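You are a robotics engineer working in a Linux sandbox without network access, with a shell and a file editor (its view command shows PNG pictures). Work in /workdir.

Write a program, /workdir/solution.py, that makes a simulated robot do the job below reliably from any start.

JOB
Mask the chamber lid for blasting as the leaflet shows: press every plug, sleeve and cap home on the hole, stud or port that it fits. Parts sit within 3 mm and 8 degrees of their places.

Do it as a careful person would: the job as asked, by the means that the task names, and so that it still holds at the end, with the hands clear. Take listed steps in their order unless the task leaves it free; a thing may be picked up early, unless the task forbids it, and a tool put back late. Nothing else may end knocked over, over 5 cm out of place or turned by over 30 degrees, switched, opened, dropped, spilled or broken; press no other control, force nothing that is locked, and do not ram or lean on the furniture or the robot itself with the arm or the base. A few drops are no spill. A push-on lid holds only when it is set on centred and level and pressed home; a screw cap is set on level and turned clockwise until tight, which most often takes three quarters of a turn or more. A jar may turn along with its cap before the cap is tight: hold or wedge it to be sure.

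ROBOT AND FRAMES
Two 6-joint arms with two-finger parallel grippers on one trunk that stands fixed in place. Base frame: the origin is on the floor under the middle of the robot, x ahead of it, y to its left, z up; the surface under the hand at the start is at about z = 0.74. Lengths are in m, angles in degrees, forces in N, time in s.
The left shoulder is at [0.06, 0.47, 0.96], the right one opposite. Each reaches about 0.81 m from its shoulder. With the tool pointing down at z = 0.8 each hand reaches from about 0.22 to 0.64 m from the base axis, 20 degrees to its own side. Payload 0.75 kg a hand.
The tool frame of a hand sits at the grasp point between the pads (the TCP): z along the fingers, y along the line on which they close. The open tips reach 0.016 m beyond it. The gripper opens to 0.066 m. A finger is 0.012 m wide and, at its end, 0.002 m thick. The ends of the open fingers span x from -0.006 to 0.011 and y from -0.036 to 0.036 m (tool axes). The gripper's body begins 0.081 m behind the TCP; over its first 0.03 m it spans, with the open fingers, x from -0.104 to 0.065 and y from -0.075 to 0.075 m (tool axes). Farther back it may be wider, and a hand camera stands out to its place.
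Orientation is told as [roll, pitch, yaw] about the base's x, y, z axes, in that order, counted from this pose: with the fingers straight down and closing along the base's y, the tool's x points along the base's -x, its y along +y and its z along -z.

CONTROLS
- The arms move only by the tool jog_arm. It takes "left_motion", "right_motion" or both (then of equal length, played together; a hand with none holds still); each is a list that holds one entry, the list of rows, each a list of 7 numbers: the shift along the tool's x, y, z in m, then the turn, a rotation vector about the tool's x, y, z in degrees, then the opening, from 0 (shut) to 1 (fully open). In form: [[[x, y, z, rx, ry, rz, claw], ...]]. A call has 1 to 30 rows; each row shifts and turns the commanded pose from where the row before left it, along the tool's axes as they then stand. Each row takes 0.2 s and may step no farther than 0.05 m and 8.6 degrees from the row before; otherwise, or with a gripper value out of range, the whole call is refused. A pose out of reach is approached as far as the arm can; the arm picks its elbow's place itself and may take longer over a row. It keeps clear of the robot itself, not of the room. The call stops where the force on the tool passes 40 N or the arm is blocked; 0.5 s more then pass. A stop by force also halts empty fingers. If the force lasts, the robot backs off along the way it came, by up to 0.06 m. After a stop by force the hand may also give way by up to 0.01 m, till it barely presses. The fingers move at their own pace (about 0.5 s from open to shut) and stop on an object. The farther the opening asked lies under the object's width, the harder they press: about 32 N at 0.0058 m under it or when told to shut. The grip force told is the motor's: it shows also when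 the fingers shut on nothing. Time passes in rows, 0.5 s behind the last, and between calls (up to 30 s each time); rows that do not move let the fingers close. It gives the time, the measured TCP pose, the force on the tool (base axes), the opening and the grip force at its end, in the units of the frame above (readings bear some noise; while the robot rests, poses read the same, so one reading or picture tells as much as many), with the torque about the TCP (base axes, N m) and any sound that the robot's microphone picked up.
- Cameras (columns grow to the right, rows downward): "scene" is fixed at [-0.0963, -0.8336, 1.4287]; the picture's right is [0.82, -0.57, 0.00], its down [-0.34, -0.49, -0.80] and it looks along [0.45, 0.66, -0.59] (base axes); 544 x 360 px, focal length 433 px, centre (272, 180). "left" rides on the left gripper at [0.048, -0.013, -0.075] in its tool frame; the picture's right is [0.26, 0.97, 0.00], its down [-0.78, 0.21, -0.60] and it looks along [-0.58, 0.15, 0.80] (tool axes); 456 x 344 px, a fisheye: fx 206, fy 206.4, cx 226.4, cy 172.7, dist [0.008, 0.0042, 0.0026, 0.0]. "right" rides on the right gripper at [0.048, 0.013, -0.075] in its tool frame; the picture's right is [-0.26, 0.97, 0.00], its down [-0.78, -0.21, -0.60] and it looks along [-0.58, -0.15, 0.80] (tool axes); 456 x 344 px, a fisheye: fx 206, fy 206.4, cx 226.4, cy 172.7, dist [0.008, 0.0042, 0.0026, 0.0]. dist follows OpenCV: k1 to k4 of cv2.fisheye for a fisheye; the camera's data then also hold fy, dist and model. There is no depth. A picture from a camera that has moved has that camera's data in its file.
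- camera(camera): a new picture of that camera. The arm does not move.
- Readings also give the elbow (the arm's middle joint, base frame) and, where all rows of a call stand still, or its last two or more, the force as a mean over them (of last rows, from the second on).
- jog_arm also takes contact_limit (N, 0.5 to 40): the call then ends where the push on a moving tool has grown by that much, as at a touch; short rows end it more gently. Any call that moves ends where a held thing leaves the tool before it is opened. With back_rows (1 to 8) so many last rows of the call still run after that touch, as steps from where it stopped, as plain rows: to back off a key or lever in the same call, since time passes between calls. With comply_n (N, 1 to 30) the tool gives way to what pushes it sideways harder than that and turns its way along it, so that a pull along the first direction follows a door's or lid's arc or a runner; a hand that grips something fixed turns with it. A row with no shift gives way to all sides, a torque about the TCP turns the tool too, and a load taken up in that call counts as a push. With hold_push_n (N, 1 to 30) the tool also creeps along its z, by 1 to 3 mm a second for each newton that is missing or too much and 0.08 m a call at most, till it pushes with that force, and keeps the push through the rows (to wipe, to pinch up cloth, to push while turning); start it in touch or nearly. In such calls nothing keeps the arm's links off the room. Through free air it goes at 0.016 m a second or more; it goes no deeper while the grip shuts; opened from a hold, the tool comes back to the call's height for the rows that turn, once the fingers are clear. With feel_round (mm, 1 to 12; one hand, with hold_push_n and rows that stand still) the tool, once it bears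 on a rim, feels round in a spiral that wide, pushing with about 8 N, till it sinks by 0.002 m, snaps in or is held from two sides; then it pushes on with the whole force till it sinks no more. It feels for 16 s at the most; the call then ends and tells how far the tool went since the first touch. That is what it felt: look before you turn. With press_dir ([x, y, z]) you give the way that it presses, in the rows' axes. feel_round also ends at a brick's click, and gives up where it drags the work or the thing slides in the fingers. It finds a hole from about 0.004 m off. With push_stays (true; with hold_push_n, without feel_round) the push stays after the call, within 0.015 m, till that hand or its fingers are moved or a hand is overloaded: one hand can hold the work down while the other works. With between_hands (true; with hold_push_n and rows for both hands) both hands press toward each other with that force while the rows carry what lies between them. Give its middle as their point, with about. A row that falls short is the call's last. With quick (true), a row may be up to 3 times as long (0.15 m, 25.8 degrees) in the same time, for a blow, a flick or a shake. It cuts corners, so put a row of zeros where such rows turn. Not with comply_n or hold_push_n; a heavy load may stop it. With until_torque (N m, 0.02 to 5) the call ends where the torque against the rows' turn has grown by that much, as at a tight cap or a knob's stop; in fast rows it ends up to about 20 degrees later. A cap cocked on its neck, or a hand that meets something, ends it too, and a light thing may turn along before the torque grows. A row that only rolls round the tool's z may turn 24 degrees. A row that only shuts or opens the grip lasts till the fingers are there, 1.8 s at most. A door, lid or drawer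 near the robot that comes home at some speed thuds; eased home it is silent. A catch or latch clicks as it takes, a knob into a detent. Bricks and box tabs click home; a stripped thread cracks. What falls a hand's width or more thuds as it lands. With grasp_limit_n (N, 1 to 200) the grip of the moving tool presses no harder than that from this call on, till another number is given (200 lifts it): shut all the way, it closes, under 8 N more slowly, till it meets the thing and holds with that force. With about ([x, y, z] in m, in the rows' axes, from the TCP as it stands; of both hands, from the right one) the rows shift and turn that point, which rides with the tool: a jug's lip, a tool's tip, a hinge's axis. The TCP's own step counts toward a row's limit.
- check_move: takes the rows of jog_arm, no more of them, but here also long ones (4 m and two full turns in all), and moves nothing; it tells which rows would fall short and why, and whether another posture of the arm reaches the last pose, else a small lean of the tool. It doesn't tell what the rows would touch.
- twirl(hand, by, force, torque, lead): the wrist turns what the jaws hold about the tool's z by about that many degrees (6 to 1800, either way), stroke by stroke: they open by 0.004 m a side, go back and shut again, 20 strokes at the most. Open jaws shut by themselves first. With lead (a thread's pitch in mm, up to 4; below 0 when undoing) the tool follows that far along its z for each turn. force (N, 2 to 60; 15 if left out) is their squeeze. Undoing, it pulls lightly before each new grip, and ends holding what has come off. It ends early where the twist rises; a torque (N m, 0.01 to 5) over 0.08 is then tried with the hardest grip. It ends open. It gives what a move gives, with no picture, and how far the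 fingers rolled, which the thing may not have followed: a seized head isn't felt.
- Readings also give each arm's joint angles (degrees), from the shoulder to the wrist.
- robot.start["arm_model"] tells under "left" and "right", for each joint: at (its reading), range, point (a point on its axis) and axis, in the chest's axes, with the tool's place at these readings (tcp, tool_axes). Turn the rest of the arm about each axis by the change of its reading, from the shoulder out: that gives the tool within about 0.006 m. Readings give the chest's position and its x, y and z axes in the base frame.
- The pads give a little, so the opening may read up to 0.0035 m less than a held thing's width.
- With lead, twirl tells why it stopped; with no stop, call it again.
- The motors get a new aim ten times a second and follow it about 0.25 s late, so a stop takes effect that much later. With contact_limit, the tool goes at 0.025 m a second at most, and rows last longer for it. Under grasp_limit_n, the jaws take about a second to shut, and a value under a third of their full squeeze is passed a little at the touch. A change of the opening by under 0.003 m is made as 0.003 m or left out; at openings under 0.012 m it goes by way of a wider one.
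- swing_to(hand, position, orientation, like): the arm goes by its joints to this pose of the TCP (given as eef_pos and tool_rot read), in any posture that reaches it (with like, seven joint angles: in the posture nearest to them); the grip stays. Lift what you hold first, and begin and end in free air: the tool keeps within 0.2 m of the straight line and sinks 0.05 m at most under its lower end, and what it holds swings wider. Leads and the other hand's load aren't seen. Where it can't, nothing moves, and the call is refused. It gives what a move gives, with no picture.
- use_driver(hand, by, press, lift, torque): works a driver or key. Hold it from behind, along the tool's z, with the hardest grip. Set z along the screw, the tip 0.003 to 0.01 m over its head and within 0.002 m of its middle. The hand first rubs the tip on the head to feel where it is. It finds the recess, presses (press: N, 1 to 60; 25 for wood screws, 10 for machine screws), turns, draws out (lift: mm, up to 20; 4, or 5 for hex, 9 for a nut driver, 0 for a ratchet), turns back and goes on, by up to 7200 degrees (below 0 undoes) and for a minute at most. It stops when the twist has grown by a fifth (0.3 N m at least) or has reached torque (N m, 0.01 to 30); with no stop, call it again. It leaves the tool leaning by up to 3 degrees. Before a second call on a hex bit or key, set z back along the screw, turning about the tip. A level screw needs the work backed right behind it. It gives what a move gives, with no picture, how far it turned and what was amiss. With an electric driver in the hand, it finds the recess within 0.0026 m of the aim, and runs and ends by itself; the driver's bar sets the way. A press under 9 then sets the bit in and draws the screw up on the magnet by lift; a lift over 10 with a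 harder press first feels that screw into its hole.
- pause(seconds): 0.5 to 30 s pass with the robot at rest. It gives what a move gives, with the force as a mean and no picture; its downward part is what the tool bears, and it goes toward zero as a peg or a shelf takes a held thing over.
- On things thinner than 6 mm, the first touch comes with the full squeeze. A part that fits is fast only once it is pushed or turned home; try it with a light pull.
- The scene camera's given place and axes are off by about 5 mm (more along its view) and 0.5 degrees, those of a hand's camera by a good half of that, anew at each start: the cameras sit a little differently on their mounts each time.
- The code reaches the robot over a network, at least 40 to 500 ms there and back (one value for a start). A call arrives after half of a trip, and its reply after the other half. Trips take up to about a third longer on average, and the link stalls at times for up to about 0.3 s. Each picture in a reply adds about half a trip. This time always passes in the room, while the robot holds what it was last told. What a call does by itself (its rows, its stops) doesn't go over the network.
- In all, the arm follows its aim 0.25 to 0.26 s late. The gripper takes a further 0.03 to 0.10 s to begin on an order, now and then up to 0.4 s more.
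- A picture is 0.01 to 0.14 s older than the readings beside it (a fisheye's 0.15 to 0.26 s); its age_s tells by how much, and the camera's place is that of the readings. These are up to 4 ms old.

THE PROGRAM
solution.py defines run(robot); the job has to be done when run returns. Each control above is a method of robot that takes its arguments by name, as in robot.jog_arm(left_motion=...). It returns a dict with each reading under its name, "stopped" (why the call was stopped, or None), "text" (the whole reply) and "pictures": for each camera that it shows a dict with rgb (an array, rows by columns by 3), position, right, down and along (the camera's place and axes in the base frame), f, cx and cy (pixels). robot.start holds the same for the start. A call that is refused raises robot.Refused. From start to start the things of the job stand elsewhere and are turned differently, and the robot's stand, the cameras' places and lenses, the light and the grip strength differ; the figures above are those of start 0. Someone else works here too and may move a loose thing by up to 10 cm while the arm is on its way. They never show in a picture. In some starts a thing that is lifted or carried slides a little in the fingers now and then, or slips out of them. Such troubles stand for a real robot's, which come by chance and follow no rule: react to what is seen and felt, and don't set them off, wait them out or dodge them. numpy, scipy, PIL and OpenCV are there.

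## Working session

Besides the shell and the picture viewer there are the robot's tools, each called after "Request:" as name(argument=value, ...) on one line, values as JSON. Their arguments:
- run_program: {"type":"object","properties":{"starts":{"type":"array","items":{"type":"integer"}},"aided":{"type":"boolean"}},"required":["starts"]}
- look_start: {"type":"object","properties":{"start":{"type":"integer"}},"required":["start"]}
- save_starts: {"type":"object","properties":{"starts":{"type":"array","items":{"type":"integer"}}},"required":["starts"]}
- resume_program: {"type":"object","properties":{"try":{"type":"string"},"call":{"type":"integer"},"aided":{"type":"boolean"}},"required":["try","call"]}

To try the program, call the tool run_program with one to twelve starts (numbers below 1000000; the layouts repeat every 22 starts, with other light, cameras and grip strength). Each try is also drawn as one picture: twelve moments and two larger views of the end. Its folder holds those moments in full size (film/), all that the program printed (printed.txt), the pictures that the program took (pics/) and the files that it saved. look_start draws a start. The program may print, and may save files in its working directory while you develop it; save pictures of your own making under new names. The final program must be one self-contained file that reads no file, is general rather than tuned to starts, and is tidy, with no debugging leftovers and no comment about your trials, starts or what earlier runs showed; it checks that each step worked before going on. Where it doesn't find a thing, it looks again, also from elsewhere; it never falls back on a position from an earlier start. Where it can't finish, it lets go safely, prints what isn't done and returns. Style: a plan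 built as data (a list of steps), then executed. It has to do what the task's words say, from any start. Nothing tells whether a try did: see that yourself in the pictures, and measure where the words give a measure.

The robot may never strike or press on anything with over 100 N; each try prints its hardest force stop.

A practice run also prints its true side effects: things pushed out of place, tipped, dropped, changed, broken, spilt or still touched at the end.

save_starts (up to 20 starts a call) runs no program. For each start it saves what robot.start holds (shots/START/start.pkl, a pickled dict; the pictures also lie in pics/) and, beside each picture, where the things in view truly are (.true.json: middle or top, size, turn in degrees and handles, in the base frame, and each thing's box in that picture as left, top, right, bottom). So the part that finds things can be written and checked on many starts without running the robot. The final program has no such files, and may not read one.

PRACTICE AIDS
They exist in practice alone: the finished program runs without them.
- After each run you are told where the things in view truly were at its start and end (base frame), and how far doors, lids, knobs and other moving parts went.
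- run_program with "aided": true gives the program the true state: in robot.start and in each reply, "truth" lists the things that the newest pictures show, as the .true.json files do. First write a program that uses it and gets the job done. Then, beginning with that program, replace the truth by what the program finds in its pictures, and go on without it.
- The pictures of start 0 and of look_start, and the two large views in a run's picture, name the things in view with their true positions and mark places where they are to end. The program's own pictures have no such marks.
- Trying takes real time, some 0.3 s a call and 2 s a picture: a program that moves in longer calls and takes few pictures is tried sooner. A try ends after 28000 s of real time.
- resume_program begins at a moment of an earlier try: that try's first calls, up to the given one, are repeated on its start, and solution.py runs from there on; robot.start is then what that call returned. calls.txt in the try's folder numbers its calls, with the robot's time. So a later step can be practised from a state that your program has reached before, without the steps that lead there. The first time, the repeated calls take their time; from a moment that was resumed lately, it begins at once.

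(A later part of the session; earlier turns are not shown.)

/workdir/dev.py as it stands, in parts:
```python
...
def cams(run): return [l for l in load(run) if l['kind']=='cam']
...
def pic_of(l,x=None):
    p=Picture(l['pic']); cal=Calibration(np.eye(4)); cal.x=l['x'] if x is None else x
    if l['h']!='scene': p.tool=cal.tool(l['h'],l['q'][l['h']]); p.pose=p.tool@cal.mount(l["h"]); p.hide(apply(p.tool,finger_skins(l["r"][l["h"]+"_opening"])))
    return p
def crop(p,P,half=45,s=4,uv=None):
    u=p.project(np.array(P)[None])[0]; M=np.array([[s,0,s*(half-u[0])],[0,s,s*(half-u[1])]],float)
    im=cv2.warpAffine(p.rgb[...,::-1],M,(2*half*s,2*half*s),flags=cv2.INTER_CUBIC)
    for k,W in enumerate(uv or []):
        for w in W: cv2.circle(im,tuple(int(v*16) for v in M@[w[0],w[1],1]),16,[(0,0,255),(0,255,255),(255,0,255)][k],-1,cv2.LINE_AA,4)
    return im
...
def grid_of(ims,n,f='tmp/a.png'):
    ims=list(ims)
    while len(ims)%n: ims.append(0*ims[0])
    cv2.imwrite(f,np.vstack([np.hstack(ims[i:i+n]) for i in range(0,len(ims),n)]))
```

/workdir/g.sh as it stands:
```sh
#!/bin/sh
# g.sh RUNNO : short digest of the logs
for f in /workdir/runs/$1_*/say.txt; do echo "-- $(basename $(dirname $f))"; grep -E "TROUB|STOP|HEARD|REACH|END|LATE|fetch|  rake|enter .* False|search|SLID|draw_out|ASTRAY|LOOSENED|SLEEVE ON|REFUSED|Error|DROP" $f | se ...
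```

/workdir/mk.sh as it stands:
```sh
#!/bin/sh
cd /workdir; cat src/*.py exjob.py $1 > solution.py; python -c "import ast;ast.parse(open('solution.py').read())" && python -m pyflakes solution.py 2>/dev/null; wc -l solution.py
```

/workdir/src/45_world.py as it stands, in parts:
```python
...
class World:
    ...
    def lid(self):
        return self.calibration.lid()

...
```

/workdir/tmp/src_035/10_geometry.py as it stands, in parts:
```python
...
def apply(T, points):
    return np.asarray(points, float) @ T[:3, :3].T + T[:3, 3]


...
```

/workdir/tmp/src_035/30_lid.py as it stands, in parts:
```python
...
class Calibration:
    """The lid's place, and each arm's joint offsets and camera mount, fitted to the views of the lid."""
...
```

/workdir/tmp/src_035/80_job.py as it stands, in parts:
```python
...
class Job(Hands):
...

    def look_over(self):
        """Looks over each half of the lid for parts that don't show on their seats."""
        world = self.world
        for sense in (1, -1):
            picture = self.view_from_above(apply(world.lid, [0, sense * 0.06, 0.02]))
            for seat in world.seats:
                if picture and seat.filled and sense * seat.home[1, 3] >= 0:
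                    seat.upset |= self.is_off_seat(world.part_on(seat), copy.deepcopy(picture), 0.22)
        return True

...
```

```bash
cd /workdir && sed -n 140,230p src/25_parts.py; cat src/30_lid.py
```

```text
    line = pixels[:, None] + steps[:, None] * normals[:, None]
    rgb = picture.sample(picture.smooth, line)
    own = np.maximum(picture.sample(picture.score(colour), line), 0.45 * np.clip((39 - rgb.max(2)) / 25, 0, 1))
    contrast = np.linalg.norm(rgb[:, 3:-6] - rgb[:, 6:-3], axis=2)
    strength = np.sqrt(contrast) * np.maximum(own[:, :-9] + own[:, 1:-8] - own[:, 8:-1] - own[:, 9:], 0) / 2
    steps = steps[4:-5] + 0.25
    best = (strength * np.exp(-0.25 * (steps / reach) ** 2)).argmax(1)
    offsets, sound = steps[best], strength[np.arange(len(best)), best] > 1.4
    steps = np.arange(-1.5, 1.51, 0.25)
    for _ in range(2):
        line = pixels[:, None] + (offsets[:, None] + steps)[..., None] * normals[:, None]
        profile = picture.sample(picture.sharp, line) ** GAMMA
        inner, outer = profile[:, :2].mean(1), profile[:, -2:].mean(1)
        share = ((profile - outer[:, None]) * (inner - outer)[:, None]).sum(2)
        share /= ((inner - outer) ** 2).sum(1)[:, None] + 1e-9
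        crossing = steps[0] + 0.25 * (np.clip(2 * share - 0.5, 0, 1).sum(1) - 0.5)
        offsets = offsets + crossing
    return offsets, sound & (abs(crossing) < 0.4) & picture.shows(pixels + offsets[:, None] * normals)


def spread_about(T, pivot, turns, shifts):
    """Covariance of a twist of T, given spreads (degrees, mm) about and along the axes of another frame."""
    D = inverse(T) @ pivot
    R, lever = D[:3, :3], np.cross(np.eye(3), D[:3, 3])
    A = np.block([[R, np.zeros((3, 3))], [lever @ R, R]]) * np.r_[np.array(turns) * DEG, np.array(shifts) * MM]
    return A @ A.T


def fit_part(pictures, kind, guess, spread, reaches=(6, 4, 3, 2, 2)):
    """Fits a part's outline in pictures, starting from `guess`, whose covariance is `spread`.

    Gives the part's frame and the share of its visible outline that agrees.
    """
    prior, pose = np.linalg.inv(spread), guess
    for reach in reaches:
        slopes, misses, visible = [], [], 0
        for picture in pictures:
            T = inverse(picture.pose) @ pose
            points, ways = outline(kind.pieces, T)
            pixels = picture.pixel(apply(T, points))
            normals = unit(picture.pixel(apply(T, points + 1e-4 * ways)) - pixels)
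            offsets, sound = part_edges(picture, kind.colour, pixels, normals, reach)
            clear = picture.shows(pixels)
            slopes.append(edge_slopes(picture, T, points, normals)[sound & clear])
            misses.append(offsets[sound & clear])
            visible += clear.sum()
        J, offsets = np.vstack(slopes), np.concatenate(misses)
        drift, step = untwist(inverse(guess) @ pose), np.zeros(6)
        for scale in (reach, reach / 2, reach / 4):
            weights = 1 / (1 + ((offsets - J @ step) / scale) ** 2) ** 2 / max(0.5, reach / 4) ** 2
            step = np.linalg.solve(J.T @ (J * weights[:, None]) + prior, J.T @ (weights * offsets) - prior @ drift)
        pose = pose @ twist(step)
    return pose, (abs(offsets - J @ step) < 0.7).sum() / max(visible, 25 * len(pictures))


def bore_darkness(picture, end):
    """How much darker than the lip below it the middle of a sleeve's end is: near 0 if that end is closed.

    `end` lies in that face with z into the sleeve. Gives None where the picture does not show the face well.
    """
    eye = apply(inverse(end), picture.pose[:3, 3])
    up, across = np.mgrid[10:-15:-0.5, -2:2.1:0.5] * MM
    pixels = picture.project(apply(end @ spun(EZ, np.arctan2(eye[1], eye[0])), np.stack([up, across, 0 * up], -1)))
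    if unit(eye)[2] > -0.25 or not picture.shows(pixels).all():
        return None
    red, _, blue = cv2.GaussianBlur(picture.sample(picture.sharp, pixels), (0, 0), 2).mean(1).T
    behind = min(red[-4:].sum() / (blue[-4:].sum() + 1), 0.6)
    white = np.maximum(red - behind * blue, 0)[:-8] / (1 - behind)
    return float(((white - np.minimum.accumulate(white)) / (white + 15)).max())


def lip_shadow(picture, kind, middle):
    """How much darker it is within the lip of a flat-lying cap than on it: near 0 if its closed side is up.

    Gives None where the picture does not show the far side of the cap's face.
    """
    top, spokes = middle + kind.half[2] * EZ, circle(kind.half[0], 24)
    spokes = spokes[spokes @ (picture.pose[:3, 3] - top) < 0]
    pixels = picture.project(top + spokes[:, None] * np.linspace(0.96, 0.57, 16)[:, None])
    light = picture.sample(picture.smooth, pixels).sum(2)[picture.shows(pixels).all(1)]
    if len(light) < 5:
        return None
    return float(np.median((1 - light / (np.maximum.accumulate(light, 1) + 1)).max(1)))


# ---------------------------------------------------------------- the lid
# The lid's frame: origin in the middle of its top, x away from the robot, y along its length, z up.

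LID_HEIGHT = 0.036
LID_HALF, LID_CORNER = np.array([0.07, 0.12]), 0.015
PORT_SLANT = 28 * DEG
EDGE_NOISE, EDGE_BLOOM = 0.5, 0.35


@dataclass(eq=False)
class Seat:
    """A hole, stud or port. `mouth` (z outward) is given in the lid's frame; a part is home `sink` below it.

    `rings` are the circles that show on it: their radius, and 1 where the bright side is inside.
    It is `upset` while it is in doubt whether its part is still fast.
    """
    name: str
    kind: Kind
    mouth: np.ndarray
    rings: tuple = ()
    sink: float = 0.0
    filled: bool = False
    upset: bool = False

    def __post_init__(self):
        self.home = self.mouth @ frame(None, -self.sink * EZ)

    def takes(self, kind):
        """Whether a part of this kind can stand here."""
        return kind is self.kind or (kind, self.kind) == (SMALL_PLUG, LARGE_PLUG)


def lid_seats():
    hands = (("left", 1), ("right", -1))
    seats = [Seat(f"{row} {hand} corner hole", SMALL_PLUG, frame(None, [x, s * 0.104, 0]), ((3.55 * MM, -1),))
             for row, x in (("rear", 0.054), ("front", -0.054)) for hand, s in hands]
    seats += [Seat(f"{hand} front hole", LARGE_PLUG, frame(None, [-0.048, s * 0.052, 0]), ((5.9 * MM, -1),))
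              for hand, s in (("middle", 0), *hands)]
    seats += [Seat(f"{hand} stud", SLEEVE, frame(None, [-0.008, s * 0.056, 0.022]), sink=0.022) for hand, s in hands]
    seats += [Seat("slot", SLOT_PLUG, frame(None, [-0.008, 0, 0.012]))]
    seats += [Seat(f"{hand} upright port", WIDE_CAP, frame(None, [0.038, s * 0.036, 0.0305]),
                   ((12 * MM, -1), (20 * MM, 1)), WIDE_CAP.entry) for hand, s in hands]
    seats += [Seat(f"{hand} slanted port", NARROW_CAP, frame(rot(-s * PORT_SLANT * EX), [0.006, s * 0.111, 0.0356]),
                   ((8 * MM, -1), (15 * MM, 1)), NARROW_CAP.entry) for hand, s in hands]
    return seats


def lid_edges(seats):
    """Points on the lid's visible edges, with the way from bright to dark and the face's normal."""
    points, outward = [], []
    inner = LID_HALF - LID_CORNER
    for s in (1, -1):
        points += [[s * LID_HALF[0], y, 0] for y in np.linspace(-inner[1], inner[1], 36)]
        points += [[x, s * LID_HALF[1], 0] for x in np.linspace(-inner[0], inner[0], 20)]
        outward += [s * EX] * 36 + [s * EY] * 20
    for way in circle(1, 24):
        if abs(way[:2]).min() > 0.1:
            points.append(np.r_[np.sign(way[:2]) * inner, 0] + LID_CORNER * way)
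            outward.append(way)
    faces = [EZ] * len(points)
    for seat in seats:
        for radius, sense in () if seat.filled else seat.rings:
            ways = circle(1, 10 if radius < 0.007 else 16) @ seat.mouth[:3, :3].T
            points += list(seat.mouth[:3, 3] + radius * ways)
            outward += list(sense * ways)
            faces += [seat.mouth[:3, 2]] * len(ways)
    return np.array(points), np.array(outward), np.array(faces)


def fit_lid(picture, edges, guess, spread, reaches):
    """Fits the lid's edges in a picture, starting from `guess`, the lid's frame in the camera's.

    `spread` is the guess's covariance. Gives the frame, the information that the picture holds on it,
    and the share of the visible edge points that agree.
    """
    points, outward, faces = edges
    white = picture.smooth.min(2)
    prior = np.zeros((7, 7))
    prior[:6, :6], prior[6, 6] = np.linalg.inv(spread), 1 / 0.15 ** 2
    T, bloom = guess, EDGE_BLOOM
    for reach in reaches:
        pixels = picture.pixel(apply(T, points))
        along = picture.pixel(apply(T, points + 1e-4 * np.cross(faces, outward))) - pixels
        normals = unit(along[:, ::-1] * [-1, 1])
        facing = (unit(inverse(T)[:3, 3] - points) * faces).sum(1) > 0.12
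        visible = facing & picture.shows(pixels)
        if reach > 6:
            visible &= (abs(points[:, :2]) > LID_HALF - LID_CORNER / 2).any(1) & (points[:, 2] == 0)
        offsets, sound = find_edges(picture, white, pixels, normals, reach, 18)
        use = sound & visible
        J = np.c_[edge_slopes(picture, T, points[use], normals[use]), np.ones(use.sum())]
        drift, step = np.r_[untwist(inverse(guess) @ T), bloom - EDGE_BLOOM], np.zeros(7)
        for scale in (reach, reach / 2, reach / 4, reach / 5, reach / 5):
            miss = offsets[use] - bloom - J @ step
            weights = 1 / (1 + (miss / max(scale, 0.4)) ** 2) ** 2 / max(EDGE_NOISE, reach / 3) ** 2
            information = J.T @ (J * weights[:, None])
            step = np.linalg.solve(information + prior, J.T @ (weights * (offsets[use] - bloom)) - prior @ drift)
        T, bloom = T @ twist(step), bloom + step[6]
    information[6, 6] += prior[6, 6]
    information = information[:6, :6] - np.outer(information[:6, 6], information[6, :6]) / information[6, 6]
    return T, information, (abs(miss) < 0.8).sum() / max(visible.sum(), 60)


class Calibration:
    """The lid's place, and each arm's joint offsets and camera mount, fitted to the views of the lid."""

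    ARM_SPREAD = np.r_[np.array([2.5, 1.5, 1.5, 5, 2, 2]) * DEG, [0.3 * DEG] * 3, [2.5 * MM] * 3]
    FLOOR = np.diag(np.r_[[0.08 * DEG] * 3, [0.25 * MM] * 3] ** 2)
    SLOT = {"left": 4, "right": 16}

    def __init__(self, lid):
        self.restart(lid)

    def restart(self, lid):
        self.start = np.r_[rotvec(lid[:3, :3])[2], lid[:3, 3], np.zeros(24)]
        self.prior = np.diag(np.r_[5 * DEG, 0.02, 0.02, 0.4 * MM, self.ARM_SPREAD, self.ARM_SPREAD] ** -2.0)
        self.x = self.start.copy()
        self.covariance = np.linalg.inv(self.prior)
        self.views = []

    def lid(self, x=None):
        x = self.x if x is None else x
        return frame(rot(x[0] * EZ), x[1:4])

    def offsets(self, side, x=None):
        return (self.x if x is None else x)[self.SLOT[side]:][:6]

    def mount(self, side, x=None):
        return CAMERA_MOUNT[side] @ twist((self.x if x is None else x)[self.SLOT[side] + 6:])

    def tool(self, side, q, x=None):
        """The tool's true frame at these joint readings."""
        return forward(side, q + self.offsets(side, x))

    def camera(self, side, q, x=None):
        return self.tool(side, q, x) @ self.mount(side, x)

    def _lid_in_camera(self, side, q, x):
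        return inverse(self.camera(side, q, x)) @ self.lid(x)

    def _linearised(self, side, q):
        T = self._lid_in_camera(side, q, self.x)
        back, J = inverse(T), np.zeros((6, len(self.x)))
        for k in (*range(4), *range(self.SLOT[side], self.SLOT[side] + 12)):
            D = back @ self._lid_in_camera(side, q, self.x + 1e-6 * np.eye(len(self.x))[k])
            J[:, k] = np.array([D[2, 1], D[0, 2], D[1, 0], *D[:3, 3]]) / 1e-6
        return T, J

    def pin(self):
        """Keeps the lid where it is now thought to be, so that all else can be mapped against it."""
        self.start[:4] = self.x[:4]
        self.prior[:4, :4] *= 1e4

    def expect(self, side, q):
        """The lid's frame in the camera's at these joint readings, and its covariance."""
        T, J = self._linearised(side, q)
        return T, J @ self.covariance @ J.T + self.FLOOR

    def add(self, side, q, T, information):
        weight = np.linalg.inv(np.linalg.inv(information + np.eye(6)) + self.FLOOR)
        self.views.append((side, q, T, weight))
        for _ in range(2):
            H, g = self.prior.copy(), self.prior @ (self.start - self.x)
            for side, q, T, weight in self.views:
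                expected, J = self._linearised(side, q)
                miss = untwist(inverse(expected) @ T)
                weight = weight / (1 + (miss @ weight @ miss / 40) * (len(self.views) > 4))
                H += J.T @ weight @ J
                g += J.T @ weight @ miss
            self.covariance = np.linalg.inv(H)
            self.x = self.x + self.covariance @ g
```

```bash
cd /workdir && awk 'length>120' src/*.py; ./mk.sh
```

```text
2599 solution.py
```

Request:
run_program(starts=[303,310,311,312,313,314,315,316,317,318,319,328])

```text
start 303: the program ran to its end; ended at 1729 s after 755 calls; force stops 0; side effects: none; picture: runs/037_start303/film.png
truly, at the start (base frame, m): small masking plug middle [0.425, 0.285, 0.747], turned 112.0 degrees; small masking plug middle [0.368, 0.303, 0.747], turned 97.0 degrees; small masking plug middle [0.341, 0.036, 0.747], turned 121.0 degrees; small masking plug middle [0.308, 0.215, 0.747], turned 132.0 degrees; large masking plug middle [0.281, -0.213, 0.749], turned -23.0 degrees; large masking plug middle [0.509, -0.355, 0.749], turned -11.0 degrees; large masking plug middle [0.402, -0.383, 0.749], turned 22.0 degrees; stud sleeve middle [0.558, 0.202, 0.747], turned 110.0 degrees; stud sleeve middle [0.298, -0.129, 0.747], turned -174.0 degrees; slot plug middle [0.309, -0.035, 0.749], turned -37.0 degrees; wide port cap middle [0.505, 0.117, 0.747], turned -5.0 degrees; wide port cap middle [0.289, -0.477, 0.747], turned 120.0 degrees; narrow port cap middle [0.401, 0.136, 0.747], turned 70.0 degrees; narrow port cap middle [0.436, -0.295, 0.747], turned -92.0 degrees; leaflet middle [0.66, -0.334, 0.873], turned -90.0 degrees
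truly, at the end (base frame, m): small masking plug middle [0.391, -0.194, 0.78], turned -13.0 degrees; small masking plug middle [0.499, 0.015, 0.78], turned 87.0 degrees; small masking plug middle [0.391, 0.014, 0.78], turned 87.0 degrees; large masking plug middle [0.397, -0.09, 0.78], turned 157.0 degrees; large masking plug middle [0.397, -0.142, 0.78], turned 159.0 degrees; large masking plug middle [0.398, -0.038, 0.781], turned -173.0 degrees; stud sleeve middle [0.437, -0.146, 0.789], turned 157.0 degrees; stud sleeve middle [0.437, -0.034, 0.789], turned 175.0 degrees; slot plug middle [0.437, -0.09, 0.792], turned 90.0 degrees; wide port cap middle [0.483, -0.054, 0.806], turned -64.0 degrees; wide port cap middle [0.483, -0.126, 0.806], turned 22.0 degrees; narrow port cap middle [0.451, 0.021, 0.811], turned 115.0 degrees; narrow port cap middle [0.451, -0.201, 0.811], turned -39.0 degrees; leaflet middle [0.66, -0.334, 0.873], turned -90.0 degrees
The lid is masked.

start 310: the program ran to its end; ended at 1682 s after 734 calls; force stops 0; side effects: none; picture: runs/037_start310/film.png
truly, at the start (base frame, m): small masking plug middle [0.339, 0.427, 0.747], turned -124.0 degrees; small masking plug middle [0.332, -0.024, 0.747], turned 137.0 degrees; small masking plug middle [0.365, 0.376, 0.747], turned 120.0 degrees; large masking plug middle [0.483, -0.239, 0.749], turned 172.0 degrees; large masking plug middle [0.262, -0.064, 0.749], turned 155.0 degrees; large masking plug middle [0.534, -0.215, 0.749], turned 139.0 degrees; stud sleeve middle [0.302, 0.06, 0.747], turned 153.0 degrees; slot plug middle [0.346, -0.128, 0.749], turned 102.0 degrees; wide port cap middle [0.451, 0.298, 0.747], turned 179.0 degrees;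 wide port cap middle [0.278, -0.129, 0.747], turned -171.0 degrees; narrow port cap middle [0.519, 0.386, 0.747], turned 85.0 degrees; narrow port cap middle [0.271, -0.344, 0.747], turned 9.0 degrees; leaflet middle [0.667, -0.332, 0.873], turned -90.0 degrees
truly, at the end (base frame, m): small masking plug middle [0.498, 0.064, 0.78], turned 96.0 degrees; small masking plug middle [0.391, 0.064, 0.78], turned 57.0 degrees; small masking plug middle [0.499, -0.144, 0.78], turned 121.0 degrees; small masking plug middle [0.391, -0.144, 0.78], turned 79.0 degrees; large masking plug middle [0.397, -0.04, 0.781], turned 178.0 degrees; large masking plug middle [0.397, 0.012, 0.78], turned 171.0 degrees; large masking plug middle [0.396, -0.092, 0.781], turned -171.0 degrees; stud sleeve middle [0.437, 0.016, 0.789], turned -79.0 degrees; stud sleeve middle [0.437, -0.096, 0.789], turned -179.0 degrees; slot plug middle [0.437, -0.04, 0.792], turned 90.0 degrees; wide port cap middle [0.483, -0.076, 0.806], turned 35.0 degrees; wide port cap middle [0.483, -0.004, 0.806], turned 130.0 degrees; narrow port cap middle [0.451, 0.071, 0.811], turned 81.0 degrees; narrow port cap middle [0.451, -0.151, 0.811], turned 7.0 degrees; pole rod middle [0.475, 0.687, 0.782], turned -90.0 degrees; leaflet middle [0.667, -0.332, 0.873], turned -90.0 degrees
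The lid is masked.

start 311: the program ran to its end; ended at 1636 s after 676 calls; force stops 0; side effects: none; picture: runs/037_start311/film.png
truly, at the start (base frame, m): small masking plug middle [0.465, 0.253, 0.747], turned 44.0 degrees; small masking plug middle [0.324, -0.219, 0.747], turned 146.0 degrees; small masking plug middle [0.535, 0.105, 0.747], turned 166.0 degrees; small masking plug middle [0.363, -0.041, 0.747], turned -170.0 degrees; large masking plug middle [0.296, -0.364, 0.749], turned -162.0 degrees; large masking plug middle [0.322, -0.303, 0.749], turned 43.0 degrees; large masking plug middle [0.266, -0.31, 0.749], turned -36.0 degrees; stud sleeve middle [0.284, 0.089, 0.747], turned -45.0 degrees; stud sleeve middle [0.438, 0.115, 0.747], turned 173.0 degrees; slot plug middle [0.318, -0.112, 0.749], turned 117.0 degrees; wide port cap middle [0.509, 0.193, 0.747], turned -97.0 degrees; wide port cap middle [0.491, -0.433, 0.747], turned 142.0 degrees; narrow port cap middle [0.577, -0.117, 0.747], turned 95.0 degrees; narrow port cap middle [0.374, -0.604, 0.747], turned -159.0 degrees; leaflet middle [0.653, -0.411, 0.873], turned -90.0 degrees
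truly, at the end (base frame, m): small masking plug middle [0.391, -0.086, 0.78], turned 81.0 degrees; small masking plug middle [0.499, -0.086, 0.78], turned 105.0 degrees; small masking plug middle [0.391, -0.294, 0.78], turned 140.0 degrees; large masking plug middle [0.397, -0.242, 0.781], turned 159.0 degrees; large masking plug middle [0.397, -0.138, 0.78], turned 158.0 degrees; large masking plug middle [0.397, -0.19, 0.78], turned 129.0 degrees; stud sleeve middle [0.437, -0.246, 0.789], turned 149.0 degrees; stud sleeve middle [0.437, -0.134, 0.789], turned 166.0 degrees; slot plug middle [0.437, -0.19, 0.792], turned 90.0 degrees; wide port cap middle [0.483, -0.226, 0.806], turned 118.0 degrees; wide port cap middle [0.483, -0.154, 0.806], turned -172.0 degrees; narrow port cap middle [0.451, -0.301, 0.811], turned -9.0 degrees; narrow port cap middle [0.451, -0.079, 0.811], turned -154.0 degrees; leaflet middle [0.653, -0.411, 0.873], turned -90.0 degrees
The lid is masked.

start 312: the program ran to its end; ended at 1547 s after 741 calls; force stops 0; side effects: none; picture: runs/037_start312/film.png
truly, at the start (base frame, m): small masking plug middle [0.459, 0.431, 0.747], turned -41.0 degrees; small masking plug middle [0.313, 0.258, 0.747], turned -3.0 degrees; small masking plug middle [0.364, 0.134, 0.747], turned 4.0 degrees; small masking plug middle [0.282, 0.345, 0.747], turned -67.0 degrees; large masking plug middle [0.413, 0.344, 0.749], turned -73.0 degrees; large masking plug middle [0.326, 0.089, 0.749], turned 64.0 degrees; large masking plug middle [0.32, -0.086, 0.749], turned -165.0 degrees; stud sleeve middle [0.336, 0.313, 0.747], turned 14.0 degrees; stud sleeve middle [0.469, 0.457, 0.747], turned -46.0 degrees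; slot plug middle [0.476, 0.044, 0.749], turned 70.0 degrees; wide port cap middle [0.487, 0.528, 0.747], turned 113.0 degrees; wide port cap middle [0.57, -0.008, 0.747], turned -78.0 degrees; narrow port cap middle [0.624, 0.252, 0.747], turned 70.0 degrees; narrow port cap middle [0.405, 0.233, 0.747], turned -128.0 degrees; leaflet middle [0.714, -0.025, 0.873], turned -90.0 degrees
truly, at the end (base frame, m): small masking plug middle [0.441, 0.156, 0.78], turned -161.0 degrees; small masking plug middle [0.549, 0.156, 0.78], turned -121.0 degrees; small masking plug middle [0.549, 0.364, 0.78], turned 83.0 degrees; large masking plug middle [0.447, 0.208, 0.78], turned -161.0 degrees; large masking plug middle [0.447, 0.26, 0.78], turned -126.0 degrees; large masking plug middle [0.447, 0.313, 0.781], turned 98.0 degrees; stud sleeve middle [0.487, 0.204, 0.789], turned -153.0 degrees; stud sleeve middle [0.487, 0.316, 0.789], turned -153.0 degrees; slot plug middle [0.487, 0.26, 0.792], turned 90.0 degrees; wide port cap middle [0.533, 0.296, 0.806], turned -72.0 degrees; wide port cap middle [0.533, 0.224, 0.806], turned -61.0 degrees; narrow port cap middle [0.501, 0.149, 0.811], turned 92.0 degrees; narrow port cap middle [0.501, 0.371, 0.811], turned -33.0 degrees
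The lid is masked.

start 313: the program ran to its end; ended at 1514 s after 755 calls; force stops 0; side effects: none; picture: runs/037_start313/film.png
truly, at the start (base frame, m): small masking plug middle [0.449, 0.173, 0.747], turned 3.0 degrees; small masking plug middle [0.332, 0.028, 0.747], turned 138.0 degrees; small masking plug middle [0.631, 0.105, 0.747], turned -175.0 degrees; small masking plug middle [0.37, -0.076, 0.747], turned 168.0 degrees; large masking plug middle [0.589, -0.28, 0.749], turned -120.0 degrees; large masking plug middle [0.531, -0.323, 0.749], turned 58.0 degrees; large masking plug middle [0.463, -0.454, 0.749], turned 160.0 degrees; stud sleeve middle [0.534, 0.16, 0.747], turned 134.0 degrees; stud sleeve middle [0.42, 0.281, 0.747], turned 163.0 degrees; slot plug middle [0.493, -0.317, 0.749], turned 167.0 degrees; wide port cap middle [0.371, -0.158, 0.747], turned 43.0 degrees; wide port cap middle [0.345, -0.301, 0.747], turned 29.0 degrees; narrow port cap middle [0.517, 0.061, 0.747], turned -37.0 degrees; narrow port cap middle [0.342, -0.521, 0.747], turned -5.0 degrees
truly, at the end (base frame, m): small masking plug middle [0.441, -0.036, 0.781], turned 112.0 degrees; small masking plug middle [0.549, -0.036, 0.78], turned 87.0 degrees; small masking plug middle [0.441, -0.245, 0.78], turned 135.0 degrees; large masking plug middle [0.447, -0.192, 0.781], turned -86.0 degrees; large masking plug middle [0.446, -0.088, 0.781], turned -93.0 degrees; large masking plug middle [0.447, -0.14, 0.78], turned -59.0 degrees; stud sleeve middle [0.487, -0.196, 0.789], turned 156.0 degrees; stud sleeve middle [0.487, -0.084, 0.789], turned 149.0 degrees; slot plug middle [0.486, -0.14, 0.793], turned 90.0 degrees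; wide port cap middle [0.533, -0.104, 0.806], turned -6.0 degrees; wide port cap middle [0.533, -0.176, 0.806], turned -91.0 degrees; narrow port cap middle [0.501, -0.029, 0.811], turned 13.0 degrees; narrow port cap middle [0.501, -0.251, 0.811], turned 162.0 degrees
The lid is masked.

start 314: the program ran to its end; ended at 1431 s after 684 calls; force stops 0; side effects: none; picture: runs/037_start314/film.png
truly, at the start (base frame, m): small masking plug middle [0.449, 0.252, 0.747], turned -160.0 degrees; small masking plug middle [0.609, 0.174, 0.747], turned -153.0 degrees; small masking plug middle [0.546, 0.151, 0.747], turned 175.0 degrees; small masking plug middle [0.343, 0.012, 0.747], turned -87.0 degrees; large masking plug middle [0.313, -0.428, 0.749], turned 163.0 degrees; large masking plug middle [0.504, -0.225, 0.749], turned 113.0 degrees; large masking plug middle [0.534, -0.341, 0.749], turned -117.0 degrees; stud sleeve middle [0.595, 0.089, 0.747], turned -92.0 degrees; stud sleeve middle [0.399, 0.362, 0.747], turned -177.0 degrees; slot plug middle [0.538, -0.24, 0.749], turned -63.0 degrees; wide port cap middle [0.599, 0.326, 0.747], turned -98.0 degrees; wide port cap middle [0.464, -0.365, 0.747], turned -79.0 degrees; narrow port cap middle [0.328, 0.25, 0.747], turned -24.0 degrees; narrow port cap middle [0.325, -0.324, 0.747], turned 122.0 degrees
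truly, at the end (base frame, m): small masking plug middle [0.549, 0.064, 0.78], turned 112.0 degrees; small masking plug middle [0.441, 0.064, 0.781], turned -170.0 degrees; small masking plug middle [0.441, -0.144, 0.78], turned 171.0 degrees; large masking plug middle [0.447, 0.012, 0.78], turned -171.0 degrees; large masking plug middle [0.447, -0.092, 0.781], turned 100.0 degrees; large masking plug middle [0.447, -0.039, 0.781], turned 167.0 degrees; stud sleeve middle [0.487, 0.016, 0.789], turned 173.0 degrees; stud sleeve middle [0.487, -0.096, 0.789], turned 179.0 degrees; slot plug middle [0.486, -0.04, 0.793], turned 90.0 degrees; wide port cap middle [0.533, -0.004, 0.806], turned -96.0 degrees; wide port cap middle [0.533, -0.076, 0.806], turned 1.0 degrees; narrow port cap middle [0.501, 0.071, 0.811], turned -45.0 degrees; narrow port cap middle [0.501, -0.151, 0.811], turned 129.0 degrees; pole rod middle [0.525, 0.687, 0.782], turned -90.0 degrees; pole rod middle [0.525, 0.739, 0.782], turned -90.0 degrees
The lid is masked.

start 315: the program ran to its end; ended at 1473 s after 741 calls; force stops 0; side effects: none; picture: runs/037_start315/film.png
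truly, at the start (base frame, m): small masking plug middle [0.55, 0.221, 0.747], turned 155.0 degrees; small masking plug middle [0.564, 0.396, 0.747], turned 136.0 degrees; small masking plug middle [0.701, 0.145, 0.747], turned -178.0 degrees; small masking plug middle [0.602, 0.306, 0.747], turned -52.0 degrees; large masking plug middle [0.505, -0.363, 0.749], turned 84.0 degrees; large masking plug middle [0.547, -0.309, 0.749], turned -133.0 degrees; large masking plug middle [0.367, -0.294, 0.749], turned 70.0 degrees; stud sleeve middle [0.354, 0.126, 0.747], turned -87.0 degrees; stud sleeve middle [0.612, 0.356, 0.747], turned -14.0 degrees; slot plug middle [0.382, -0.143, 0.749], turned 105.0 degrees; wide port cap middle [0.404, 0.054, 0.747], turned 154.0 degrees; wide port cap middle [0.566, -0.219, 0.747], turned -145.0 degrees; narrow port cap middle [0.39, 0.418, 0.747], turned 146.0 degrees; narrow port cap middle [0.371, -0.062, 0.747], turned 79.0 degrees
truly, at the end (base frame, m): small masking plug middle [0.599, -0.094, 0.78], turned -70.0 degrees; small masking plug middle [0.599, 0.114, 0.78], turned 109.0 degrees; small masking plug middle [0.491, 0.114, 0.781], turned 78.0 degrees; small masking plug middle [0.491, -0.094, 0.78], turned 172.0 degrees; large masking plug middle [0.497, -0.042, 0.78], turned -172.0 degrees; large masking plug middle [0.497, 0.062, 0.78], turned -148.0 degrees; large masking plug middle [0.497, 0.01, 0.78], turned -163.0 degrees; stud sleeve middle [0.537, 0.066, 0.789], turned 175.0 degrees; stud sleeve middle [0.537, -0.046, 0.789], turned 140.0 degrees; slot plug middle [0.537, 0.01, 0.793], turned 90.0 degrees; wide port cap middle [0.583, 0.046, 0.806], turned -161.0 degrees; wide port cap middle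 [0.583, -0.026, 0.806], turned 125.0 degrees; narrow port cap middle [0.551, -0.101, 0.811], turned 102.0 degrees; narrow port cap middle [0.551, 0.121, 0.811], turned -172.0 degrees
The lid is masked.

start 316: the program ran to its end; ended at 1872 s after 775 calls; force stops 0; side effects: none; picture: runs/037_start316/film.png
truly, at the start (base frame, m): small masking plug middle [0.459, 0.415, 0.747], turned -52.0 degrees; small masking plug middle [0.355, -0.062, 0.747], turned -167.0 degrees; small masking plug middle [0.592, 0.051, 0.747], turned -58.0 degrees; small masking plug middle [0.612, 0.205, 0.747], turned 62.0 degrees; large masking plug middle [0.453, -0.285, 0.749], turned 150.0 degrees; large masking plug middle [0.304, -0.061, 0.749], turned -25.0 degrees; large masking plug middle [0.506, -0.218, 0.749], turned 146.0 degrees; stud sleeve middle [0.542, 0.134, 0.747], turned 19.0 degrees; stud sleeve middle [0.338, 0.18, 0.747], turned -76.0 degrees; slot plug middle [0.434, -0.197, 0.751], turned 138.0 degrees; wide port cap middle [0.455, 0.173, 0.747], turned 14.0 degrees; wide port cap middle [0.358, -0.137, 0.747], turned -89.0 degrees; narrow port cap middle [0.35, 0.016, 0.747], turned 132.0 degrees; narrow port cap middle [0.341, -0.302, 0.747], turned 167.0 degrees; leaflet middle [0.667, -0.253, 0.873], turned -90.0 degrees
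truly, at the end (base frame, m): small masking plug middle [0.548, 0.064, 0.781], turned 101.0 degrees; small masking plug middle [0.441, 0.064, 0.78], turned 162.0 degrees; small masking plug middle [0.441, -0.143, 0.78], turned 91.0 degrees; large masking plug middle [0.447, -0.04, 0.78], turned 179.0 degrees; large masking plug middle [0.447, 0.012, 0.78], turned -162.0 degrees; large masking plug middle [0.447, -0.092, 0.78], turned 148.0 degrees; stud sleeve middle [0.487, 0.016, 0.789], turned -173.0 degrees; stud sleeve middle [0.487, -0.096, 0.789], turned -178.0 degrees; slot plug middle [0.487, -0.04, 0.792], turned 90.0 degrees; wide port cap middle [0.533, -0.076, 0.807], turned -159.0 degrees; wide port cap middle [0.533, -0.004, 0.806], turned -155.0 degrees; narrow port cap middle [0.501, 0.071, 0.811], turned -130.0 degrees; narrow port cap middle [0.501, -0.151, 0.811], turned -52.0 degrees; pole rod middle [0.525, 0.687, 0.782], turned -90.0 degrees; pole rod middle [0.525, 0.739, 0.782], turned -90.0 degrees
The lid is masked.

start 317: the program ran to its end; ended at 1622 s after 730 calls; force stops 0; side effects: none; picture: runs/037_start317/film.png
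truly, at the start (base frame, m): small masking plug middle [0.507, 0.429, 0.747], turned -159.0 degrees; small masking plug middle [0.272, 0.189, 0.747], turned 145.0 degrees; small masking plug middle [0.269, 0.401, 0.747], turned 172.0 degrees; small masking plug middle [0.521, 0.262, 0.747], turned 125.0 degrees; large masking plug middle [0.456, -0.214, 0.749], turned 1.0 degrees; large masking plug middle [0.319, -0.024, 0.749], turned 143.0 degrees; large masking plug middle [0.384, -0.336, 0.749], turned 7.0 degrees; stud sleeve middle [0.286, 0.336, 0.747], turned 5.0 degrees; stud sleeve middle [0.358, 0.136, 0.747], turned 4.0 degrees; slot plug middle [0.455, -0.288, 0.749], turned 8.0 degrees; wide port cap middle [0.29, 0.084, 0.747], turned 64.0 degrees; wide port cap middle [0.57, 0.045, 0.747], turned -117.0 degrees; narrow port cap middle [0.629, 0.258, 0.747], turned -162.0 degrees; narrow port cap middle [0.303, -0.202, 0.747], turned -47.0 degrees; leaflet middle [0.617, -0.278, 0.873], turned -96.0 degrees
truly, at the end (base frame, m): small masking plug middle [0.499, 0.114, 0.78], turned 101.0 degrees; small masking plug middle [0.391, 0.114, 0.781], turned 81.0 degrees; small masking plug middle [0.391, -0.094, 0.78], turned 162.0 degrees; small masking plug middle [0.499, -0.094, 0.78], turned 48.0 degrees; large masking plug middle [0.397, 0.062, 0.78], turned -101.0 degrees; large masking plug middle [0.397, 0.01, 0.78], turned -171.0 degrees; large masking plug middle [0.397, -0.042, 0.781], turned 169.0 degrees; stud sleeve middle [0.437, 0.066, 0.789], turned -161.0 degrees; stud sleeve middle [0.437, -0.046, 0.789], turned -179.0 degrees; slot plug middle [0.436, 0.01, 0.793], turned 90.0 degrees; wide port cap middle [0.483, -0.026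, 0.806], turned -170.0 degrees; wide port cap middle [0.483, 0.046, 0.806], turned -126.0 degrees; narrow port cap middle [0.451, 0.121, 0.811], turned -58.0 degrees; narrow port cap middle [0.451, -0.101, 0.811], turned 176.0 degrees; pole rod middle [0.475, 0.737, 0.782], turned -90.0 degrees; leaflet middle [0.617, -0.278, 0.873], turned -96.0 degrees
The lid is masked.

start 318: the program ran to its end; ended at 1765 s after 744 calls; force stops 0; side effects: none; picture: runs/037_start318/film.png
truly, at the start (base frame, m): small masking plug middle [0.509, 0.167, 0.747], turned 113.0 degrees; small masking plug middle [0.291, 0.024, 0.747], turned -178.0 degrees; small masking plug middle [0.359, 0.038, 0.747], turned -85.0 degrees; small masking plug middle [0.578, 0.123, 0.747], turned 114.0 degrees; large masking plug middle [0.389, -0.038, 0.749], turned -127.0 degrees; large masking plug middle [0.613, 0.004, 0.749], turned 116.0 degrees; large masking plug middle [0.354, -0.105, 0.749], turned -133.0 degrees; stud sleeve middle [0.535, 0.266, 0.747], turned -128.0 degrees; stud sleeve middle [0.445, 0.114, 0.747], turned 160.0 degrees; slot plug middle [0.461, -0.231, 0.749], turned 172.0 degrees; wide port cap middle [0.63, 0.235, 0.747], turned -117.0 degrees; wide port cap middle [0.324, -0.025, 0.747], turned -1.0 degrees; narrow port cap middle [0.328, 0.096, 0.747], turned 78.0 degrees; narrow port cap middle [0.366, -0.42, 0.747], turned 7.0 degrees
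truly, at the end (base frame, m): small masking plug middle [0.441, 0.064, 0.78], turned 169.0 degrees; small masking plug middle [0.549, 0.064, 0.781], turned 93.0 degrees; small masking plug middle [0.441, -0.143, 0.781], turned 147.0 degrees; large masking plug middle [0.447, 0.012, 0.78], turned -153.0 degrees; large masking plug middle [0.446, -0.092, 0.781], turned -123.0 degrees; large masking plug middle [0.447, -0.04, 0.78], turned 173.0 degrees; stud sleeve middle [0.487, 0.016, 0.789], turned -22.0 degrees; stud sleeve middle [0.487, -0.096, 0.789], turned 159.0 degrees; slot plug middle [0.487, -0.04, 0.792], turned 90.0 degrees; wide port cap middle [0.533, -0.076, 0.806], turned 125.0 degrees; wide port cap middle [0.533, -0.004, 0.806], turned -75.0 degrees; narrow port cap middle [0.501, 0.071, 0.811], turned 23.0 degrees; narrow port cap middle [0.501, -0.151, 0.811], turned 56.0 degrees; pole rod middle [0.525, 0.687, 0.782], turned -90.0 degrees; pole rod middle [0.525, 0.739, 0.782], turned -90.0 degrees
The lid is masked.

start 319: the program ran to its end; ended at 1686 s after 811 calls; force stops 0; side effects: none; picture: runs/037_start319/film.png
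truly, at the start (base frame, m): small masking plug middle [0.559, 0.354, 0.747], turned 3.0 degrees; small masking plug middle [0.443, 0.28, 0.747], turned 145.0 degrees; small masking plug middle [0.553, 0.311, 0.747], turned 98.0 degrees; small masking plug middle [0.608, 0.176, 0.747], turned -112.0 degrees; large masking plug middle [0.61, 0.018, 0.749], turned 126.0 degrees; large masking plug middle [0.357, -0.334, 0.749], turned 177.0 degrees; large masking plug middle [0.521, -0.242, 0.749], turned 51.0 degrees; stud sleeve middle [0.674, 0.088, 0.747], turned 82.0 degrees; stud sleeve middle [0.411, 0.087, 0.747], turned 37.0 degrees; slot plug middle [0.354, 0.107, 0.749], turned 106.0 degrees; wide port cap middle [0.369, 0.517, 0.747], turned 3.0 degrees; wide port cap middle [0.542, -0.175, 0.747], turned -33.0 degrees; narrow port cap middle [0.633, 0.355, 0.747], turned 117.0 degrees; narrow port cap middle [0.314, -0.282, 0.747], turned -170.0 degrees
truly, at the end (base frame, m): small masking plug middle [0.441, 0.164, 0.78], turned -151.0 degrees; small masking plug middle [0.549, 0.164, 0.78], turned 113.0 degrees; small masking plug middle [0.549, -0.044, 0.78], turned -109.0 degrees; small masking plug middle [0.441, -0.044, 0.78], turned 87.0 degrees; large masking plug middle [0.446, 0.06, 0.781], turned 91.0 degrees; large masking plug middle [0.447, 0.112, 0.78], turned -145.0 degrees; large masking plug middle [0.447, 0.008, 0.78], turned 167.0 degrees; stud sleeve middle [0.487, 0.004, 0.789], turned 159.0 degrees; stud sleeve middle [0.487, 0.116, 0.789], turned -161.0 degrees; slot plug middle [0.487, 0.06, 0.792], turned 91.0 degrees; wide port cap middle [0.533, 0.096, 0.806], turned 50.0 degrees; wide port cap middle [0.533, 0.024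, 0.806], turned 51.0 degrees; narrow port cap middle [0.501, 0.171, 0.811], turned -163.0 degrees; narrow port cap middle [0.501, -0.051, 0.811], turned -50.0 degrees
The lid is masked.

start 328: the program ran to its end; ended at 1528 s after 667 calls; force stops 0; side effects: none; picture: runs/037_start328/film.png
truly, at the start (base frame, m): small masking plug middle [0.503, 0.39, 0.747], turned -66.0 degrees; small masking plug middle [0.389, 0.381, 0.747], turned 112.0 degrees; small masking plug middle [0.428, 0.05, 0.747], turned 174.0 degrees; small masking plug middle [0.444, 0.007, 0.747], turned 13.0 degrees; large masking plug middle [0.367, -0.37, 0.749], turned -125.0 degrees; large masking plug middle [0.346, -0.21, 0.749], turned -112.0 degrees; large masking plug middle [0.577, -0.449, 0.749], turned -104.0 degrees; stud sleeve middle [0.638, 0.406, 0.747], turned -115.0 degrees; stud sleeve middle [0.517, 0.258, 0.747], turned 96.0 degrees; slot plug middle [0.361, -0.11, 0.749], turned 153.0 degrees; wide port cap middle [0.638, 0.224, 0.747], turned 147.0 degrees; wide port cap middle [0.507, -0.334, 0.747], turned 178.0 degrees; narrow port cap middle [0.529, 0.319, 0.747], turned -98.0 degrees; narrow port cap middle [0.378, -0.266, 0.747], turned -17.0 degrees
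truly, at the end (base frame, m): small masking plug middle [0.599, 0.114, 0.78], turned 87.0 degrees; small masking plug middle [0.491, 0.115, 0.78], turned 104.0 degrees; small masking plug middle [0.598, -0.094, 0.781], turned -87.0 degrees; small masking plug middle [0.491, -0.095, 0.781], turned -169.0 degrees; large masking plug middle [0.497, -0.042, 0.78], turned -159.0 degrees; large masking plug middle [0.497, 0.062, 0.78], turned -149.0 degrees; large masking plug middle [0.497, 0.01, 0.78], turned -159.0 degrees; stud sleeve middle [0.537, -0.046, 0.789], turned -144.0 degrees; stud sleeve middle [0.537, 0.066, 0.789], turned -172.0 degrees; slot plug middle [0.537, 0.01, 0.793], turned 89.0 degrees; wide port cap middle [0.583, 0.046, 0.806], turned 158.0 degrees; wide port cap middle [0.583, -0.026, 0.806], turned -120.0 degrees; narrow port cap middle [0.551, 0.121, 0.811], turned -109.0 degrees; narrow port cap middle [0.551, -0.101, 0.811], turned -9.0 degrees
The lid is masked.
```

```bash
cd /workdir; cp -r src tmp/src_037; ./g.sh 037 900; cat > t66.py <<'E'
from dev import *
ims=[]
for run in sorted(glob.glob(sys.argv[1])):
    C=[l for l in cams(run) if l['tag']=='look_over']
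    for l,s in zip(C,(1,-1)):
        p=pic_of(l); cal=Calibration(np.eye(4)); cal.x=l['x']
        im=cv2.resize(crop(p,apply(cal.lid(),[0,s*0.055,0.01]),half=100,s=2),(270,270),interpolation=cv2.INTER_AREA)
        cv2.putText(im,run.split('start')[1],(2,14),0,.5,(255,0,255),2); ims.append(im)
grid_of(ims,6)
E
python t66.py 'runs/037_*'
```

```text
-- 037_start303
 fetch 624 red [-154.2, -384.6];END 755 t 1728.3 cpu 81 MB 547 unfilled [];

-- 037_start310
 ! 394 take a sleeve is not as it was seen; enter 439 False [-0.6, -1.3, 27.7] tilt 1 F [1, -1, -2];END 734 t 1682.2 cpu 76 MB 736 unfilled [];

-- 037_start311
END 676 t 1635.7 cpu 71 MB 320 unfilled [];

-- 037_start312
 enter 539 False [-0.2, 1.2, 16.2] tilt 1 F [-4, 3, -3];END 741 t 1546.6 cpu 95 MB 358 unfilled [];

-- 037_start313
 ! 125 measure_load a small plug does not show well in the hand; ! 312 take a large plug is not as it was seen; search 312;END 755 t 1513.6 cpu 77 MB 336 unfilled [];

-- 037_start314
 ! 135 take a small plug is not as it was seen; search 135; enter 218 False [1.2, 0.2, 17.3] tilt 1 F [0, -4, -3]; ! 349 take the hand did not get down to a large plug; fetch 584 red [-29.8, -324.7];END 684 t 1431.2 cpu 77 MB 732 unfilled [];

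-- 037_start315
END 741 t 1472.6 cpu 72 MB 345 unfilled [];

-- 037_start316
 fetch 65 green [96.9, 90.6]; ! 364 take a large plug is not as it was seen; enter 442 False [-2.7, -1.5, 28.2] tilt 0 F [2, -7, -4]; ! 445 line_up the sleeve sits awkwardly in the hand;END 775 t 1872.0 cpu 98 MB 365 unfilled [];

-- 037_start317
 fetch 59 red [126.3, 33.6];END 730 t 1621.7 cpu 85 MB 409 unfilled [];

-- 037_start318
 fetch 58 blue [117.9, 43.9]; rake 60; fetch 318 blue [120.8, 74.5]; ! 399 take a sleeve is not as it was seen; enter 438 False [-3.1, -1.2, 26.1] tilt 1 F [0, 0, -1];END 744 t 1764.7 cpu 96 MB 330 unfilled [];

-- 037_start319
 fetch 56 blue [115.5, -42.0]; rake 60; fetch 69 white [181.6, 29.0]; fetch 91 white [181.0, 27.4]; enter 520 False [-3.1, -1.2, 26.2] tilt 2 F [1, -4, -2];END 811 t 1686.5 cpu 105 MB 351 unfilled [];

-- 037_start328
 enter 180 False [-0.9, -0.3, 17.8] tilt 0 F [1, -4, -3]; ! 581 take a wide cap is not as it was seen;END 667 t 1528.0 cpu 61 MB 355 unfilled [];
```

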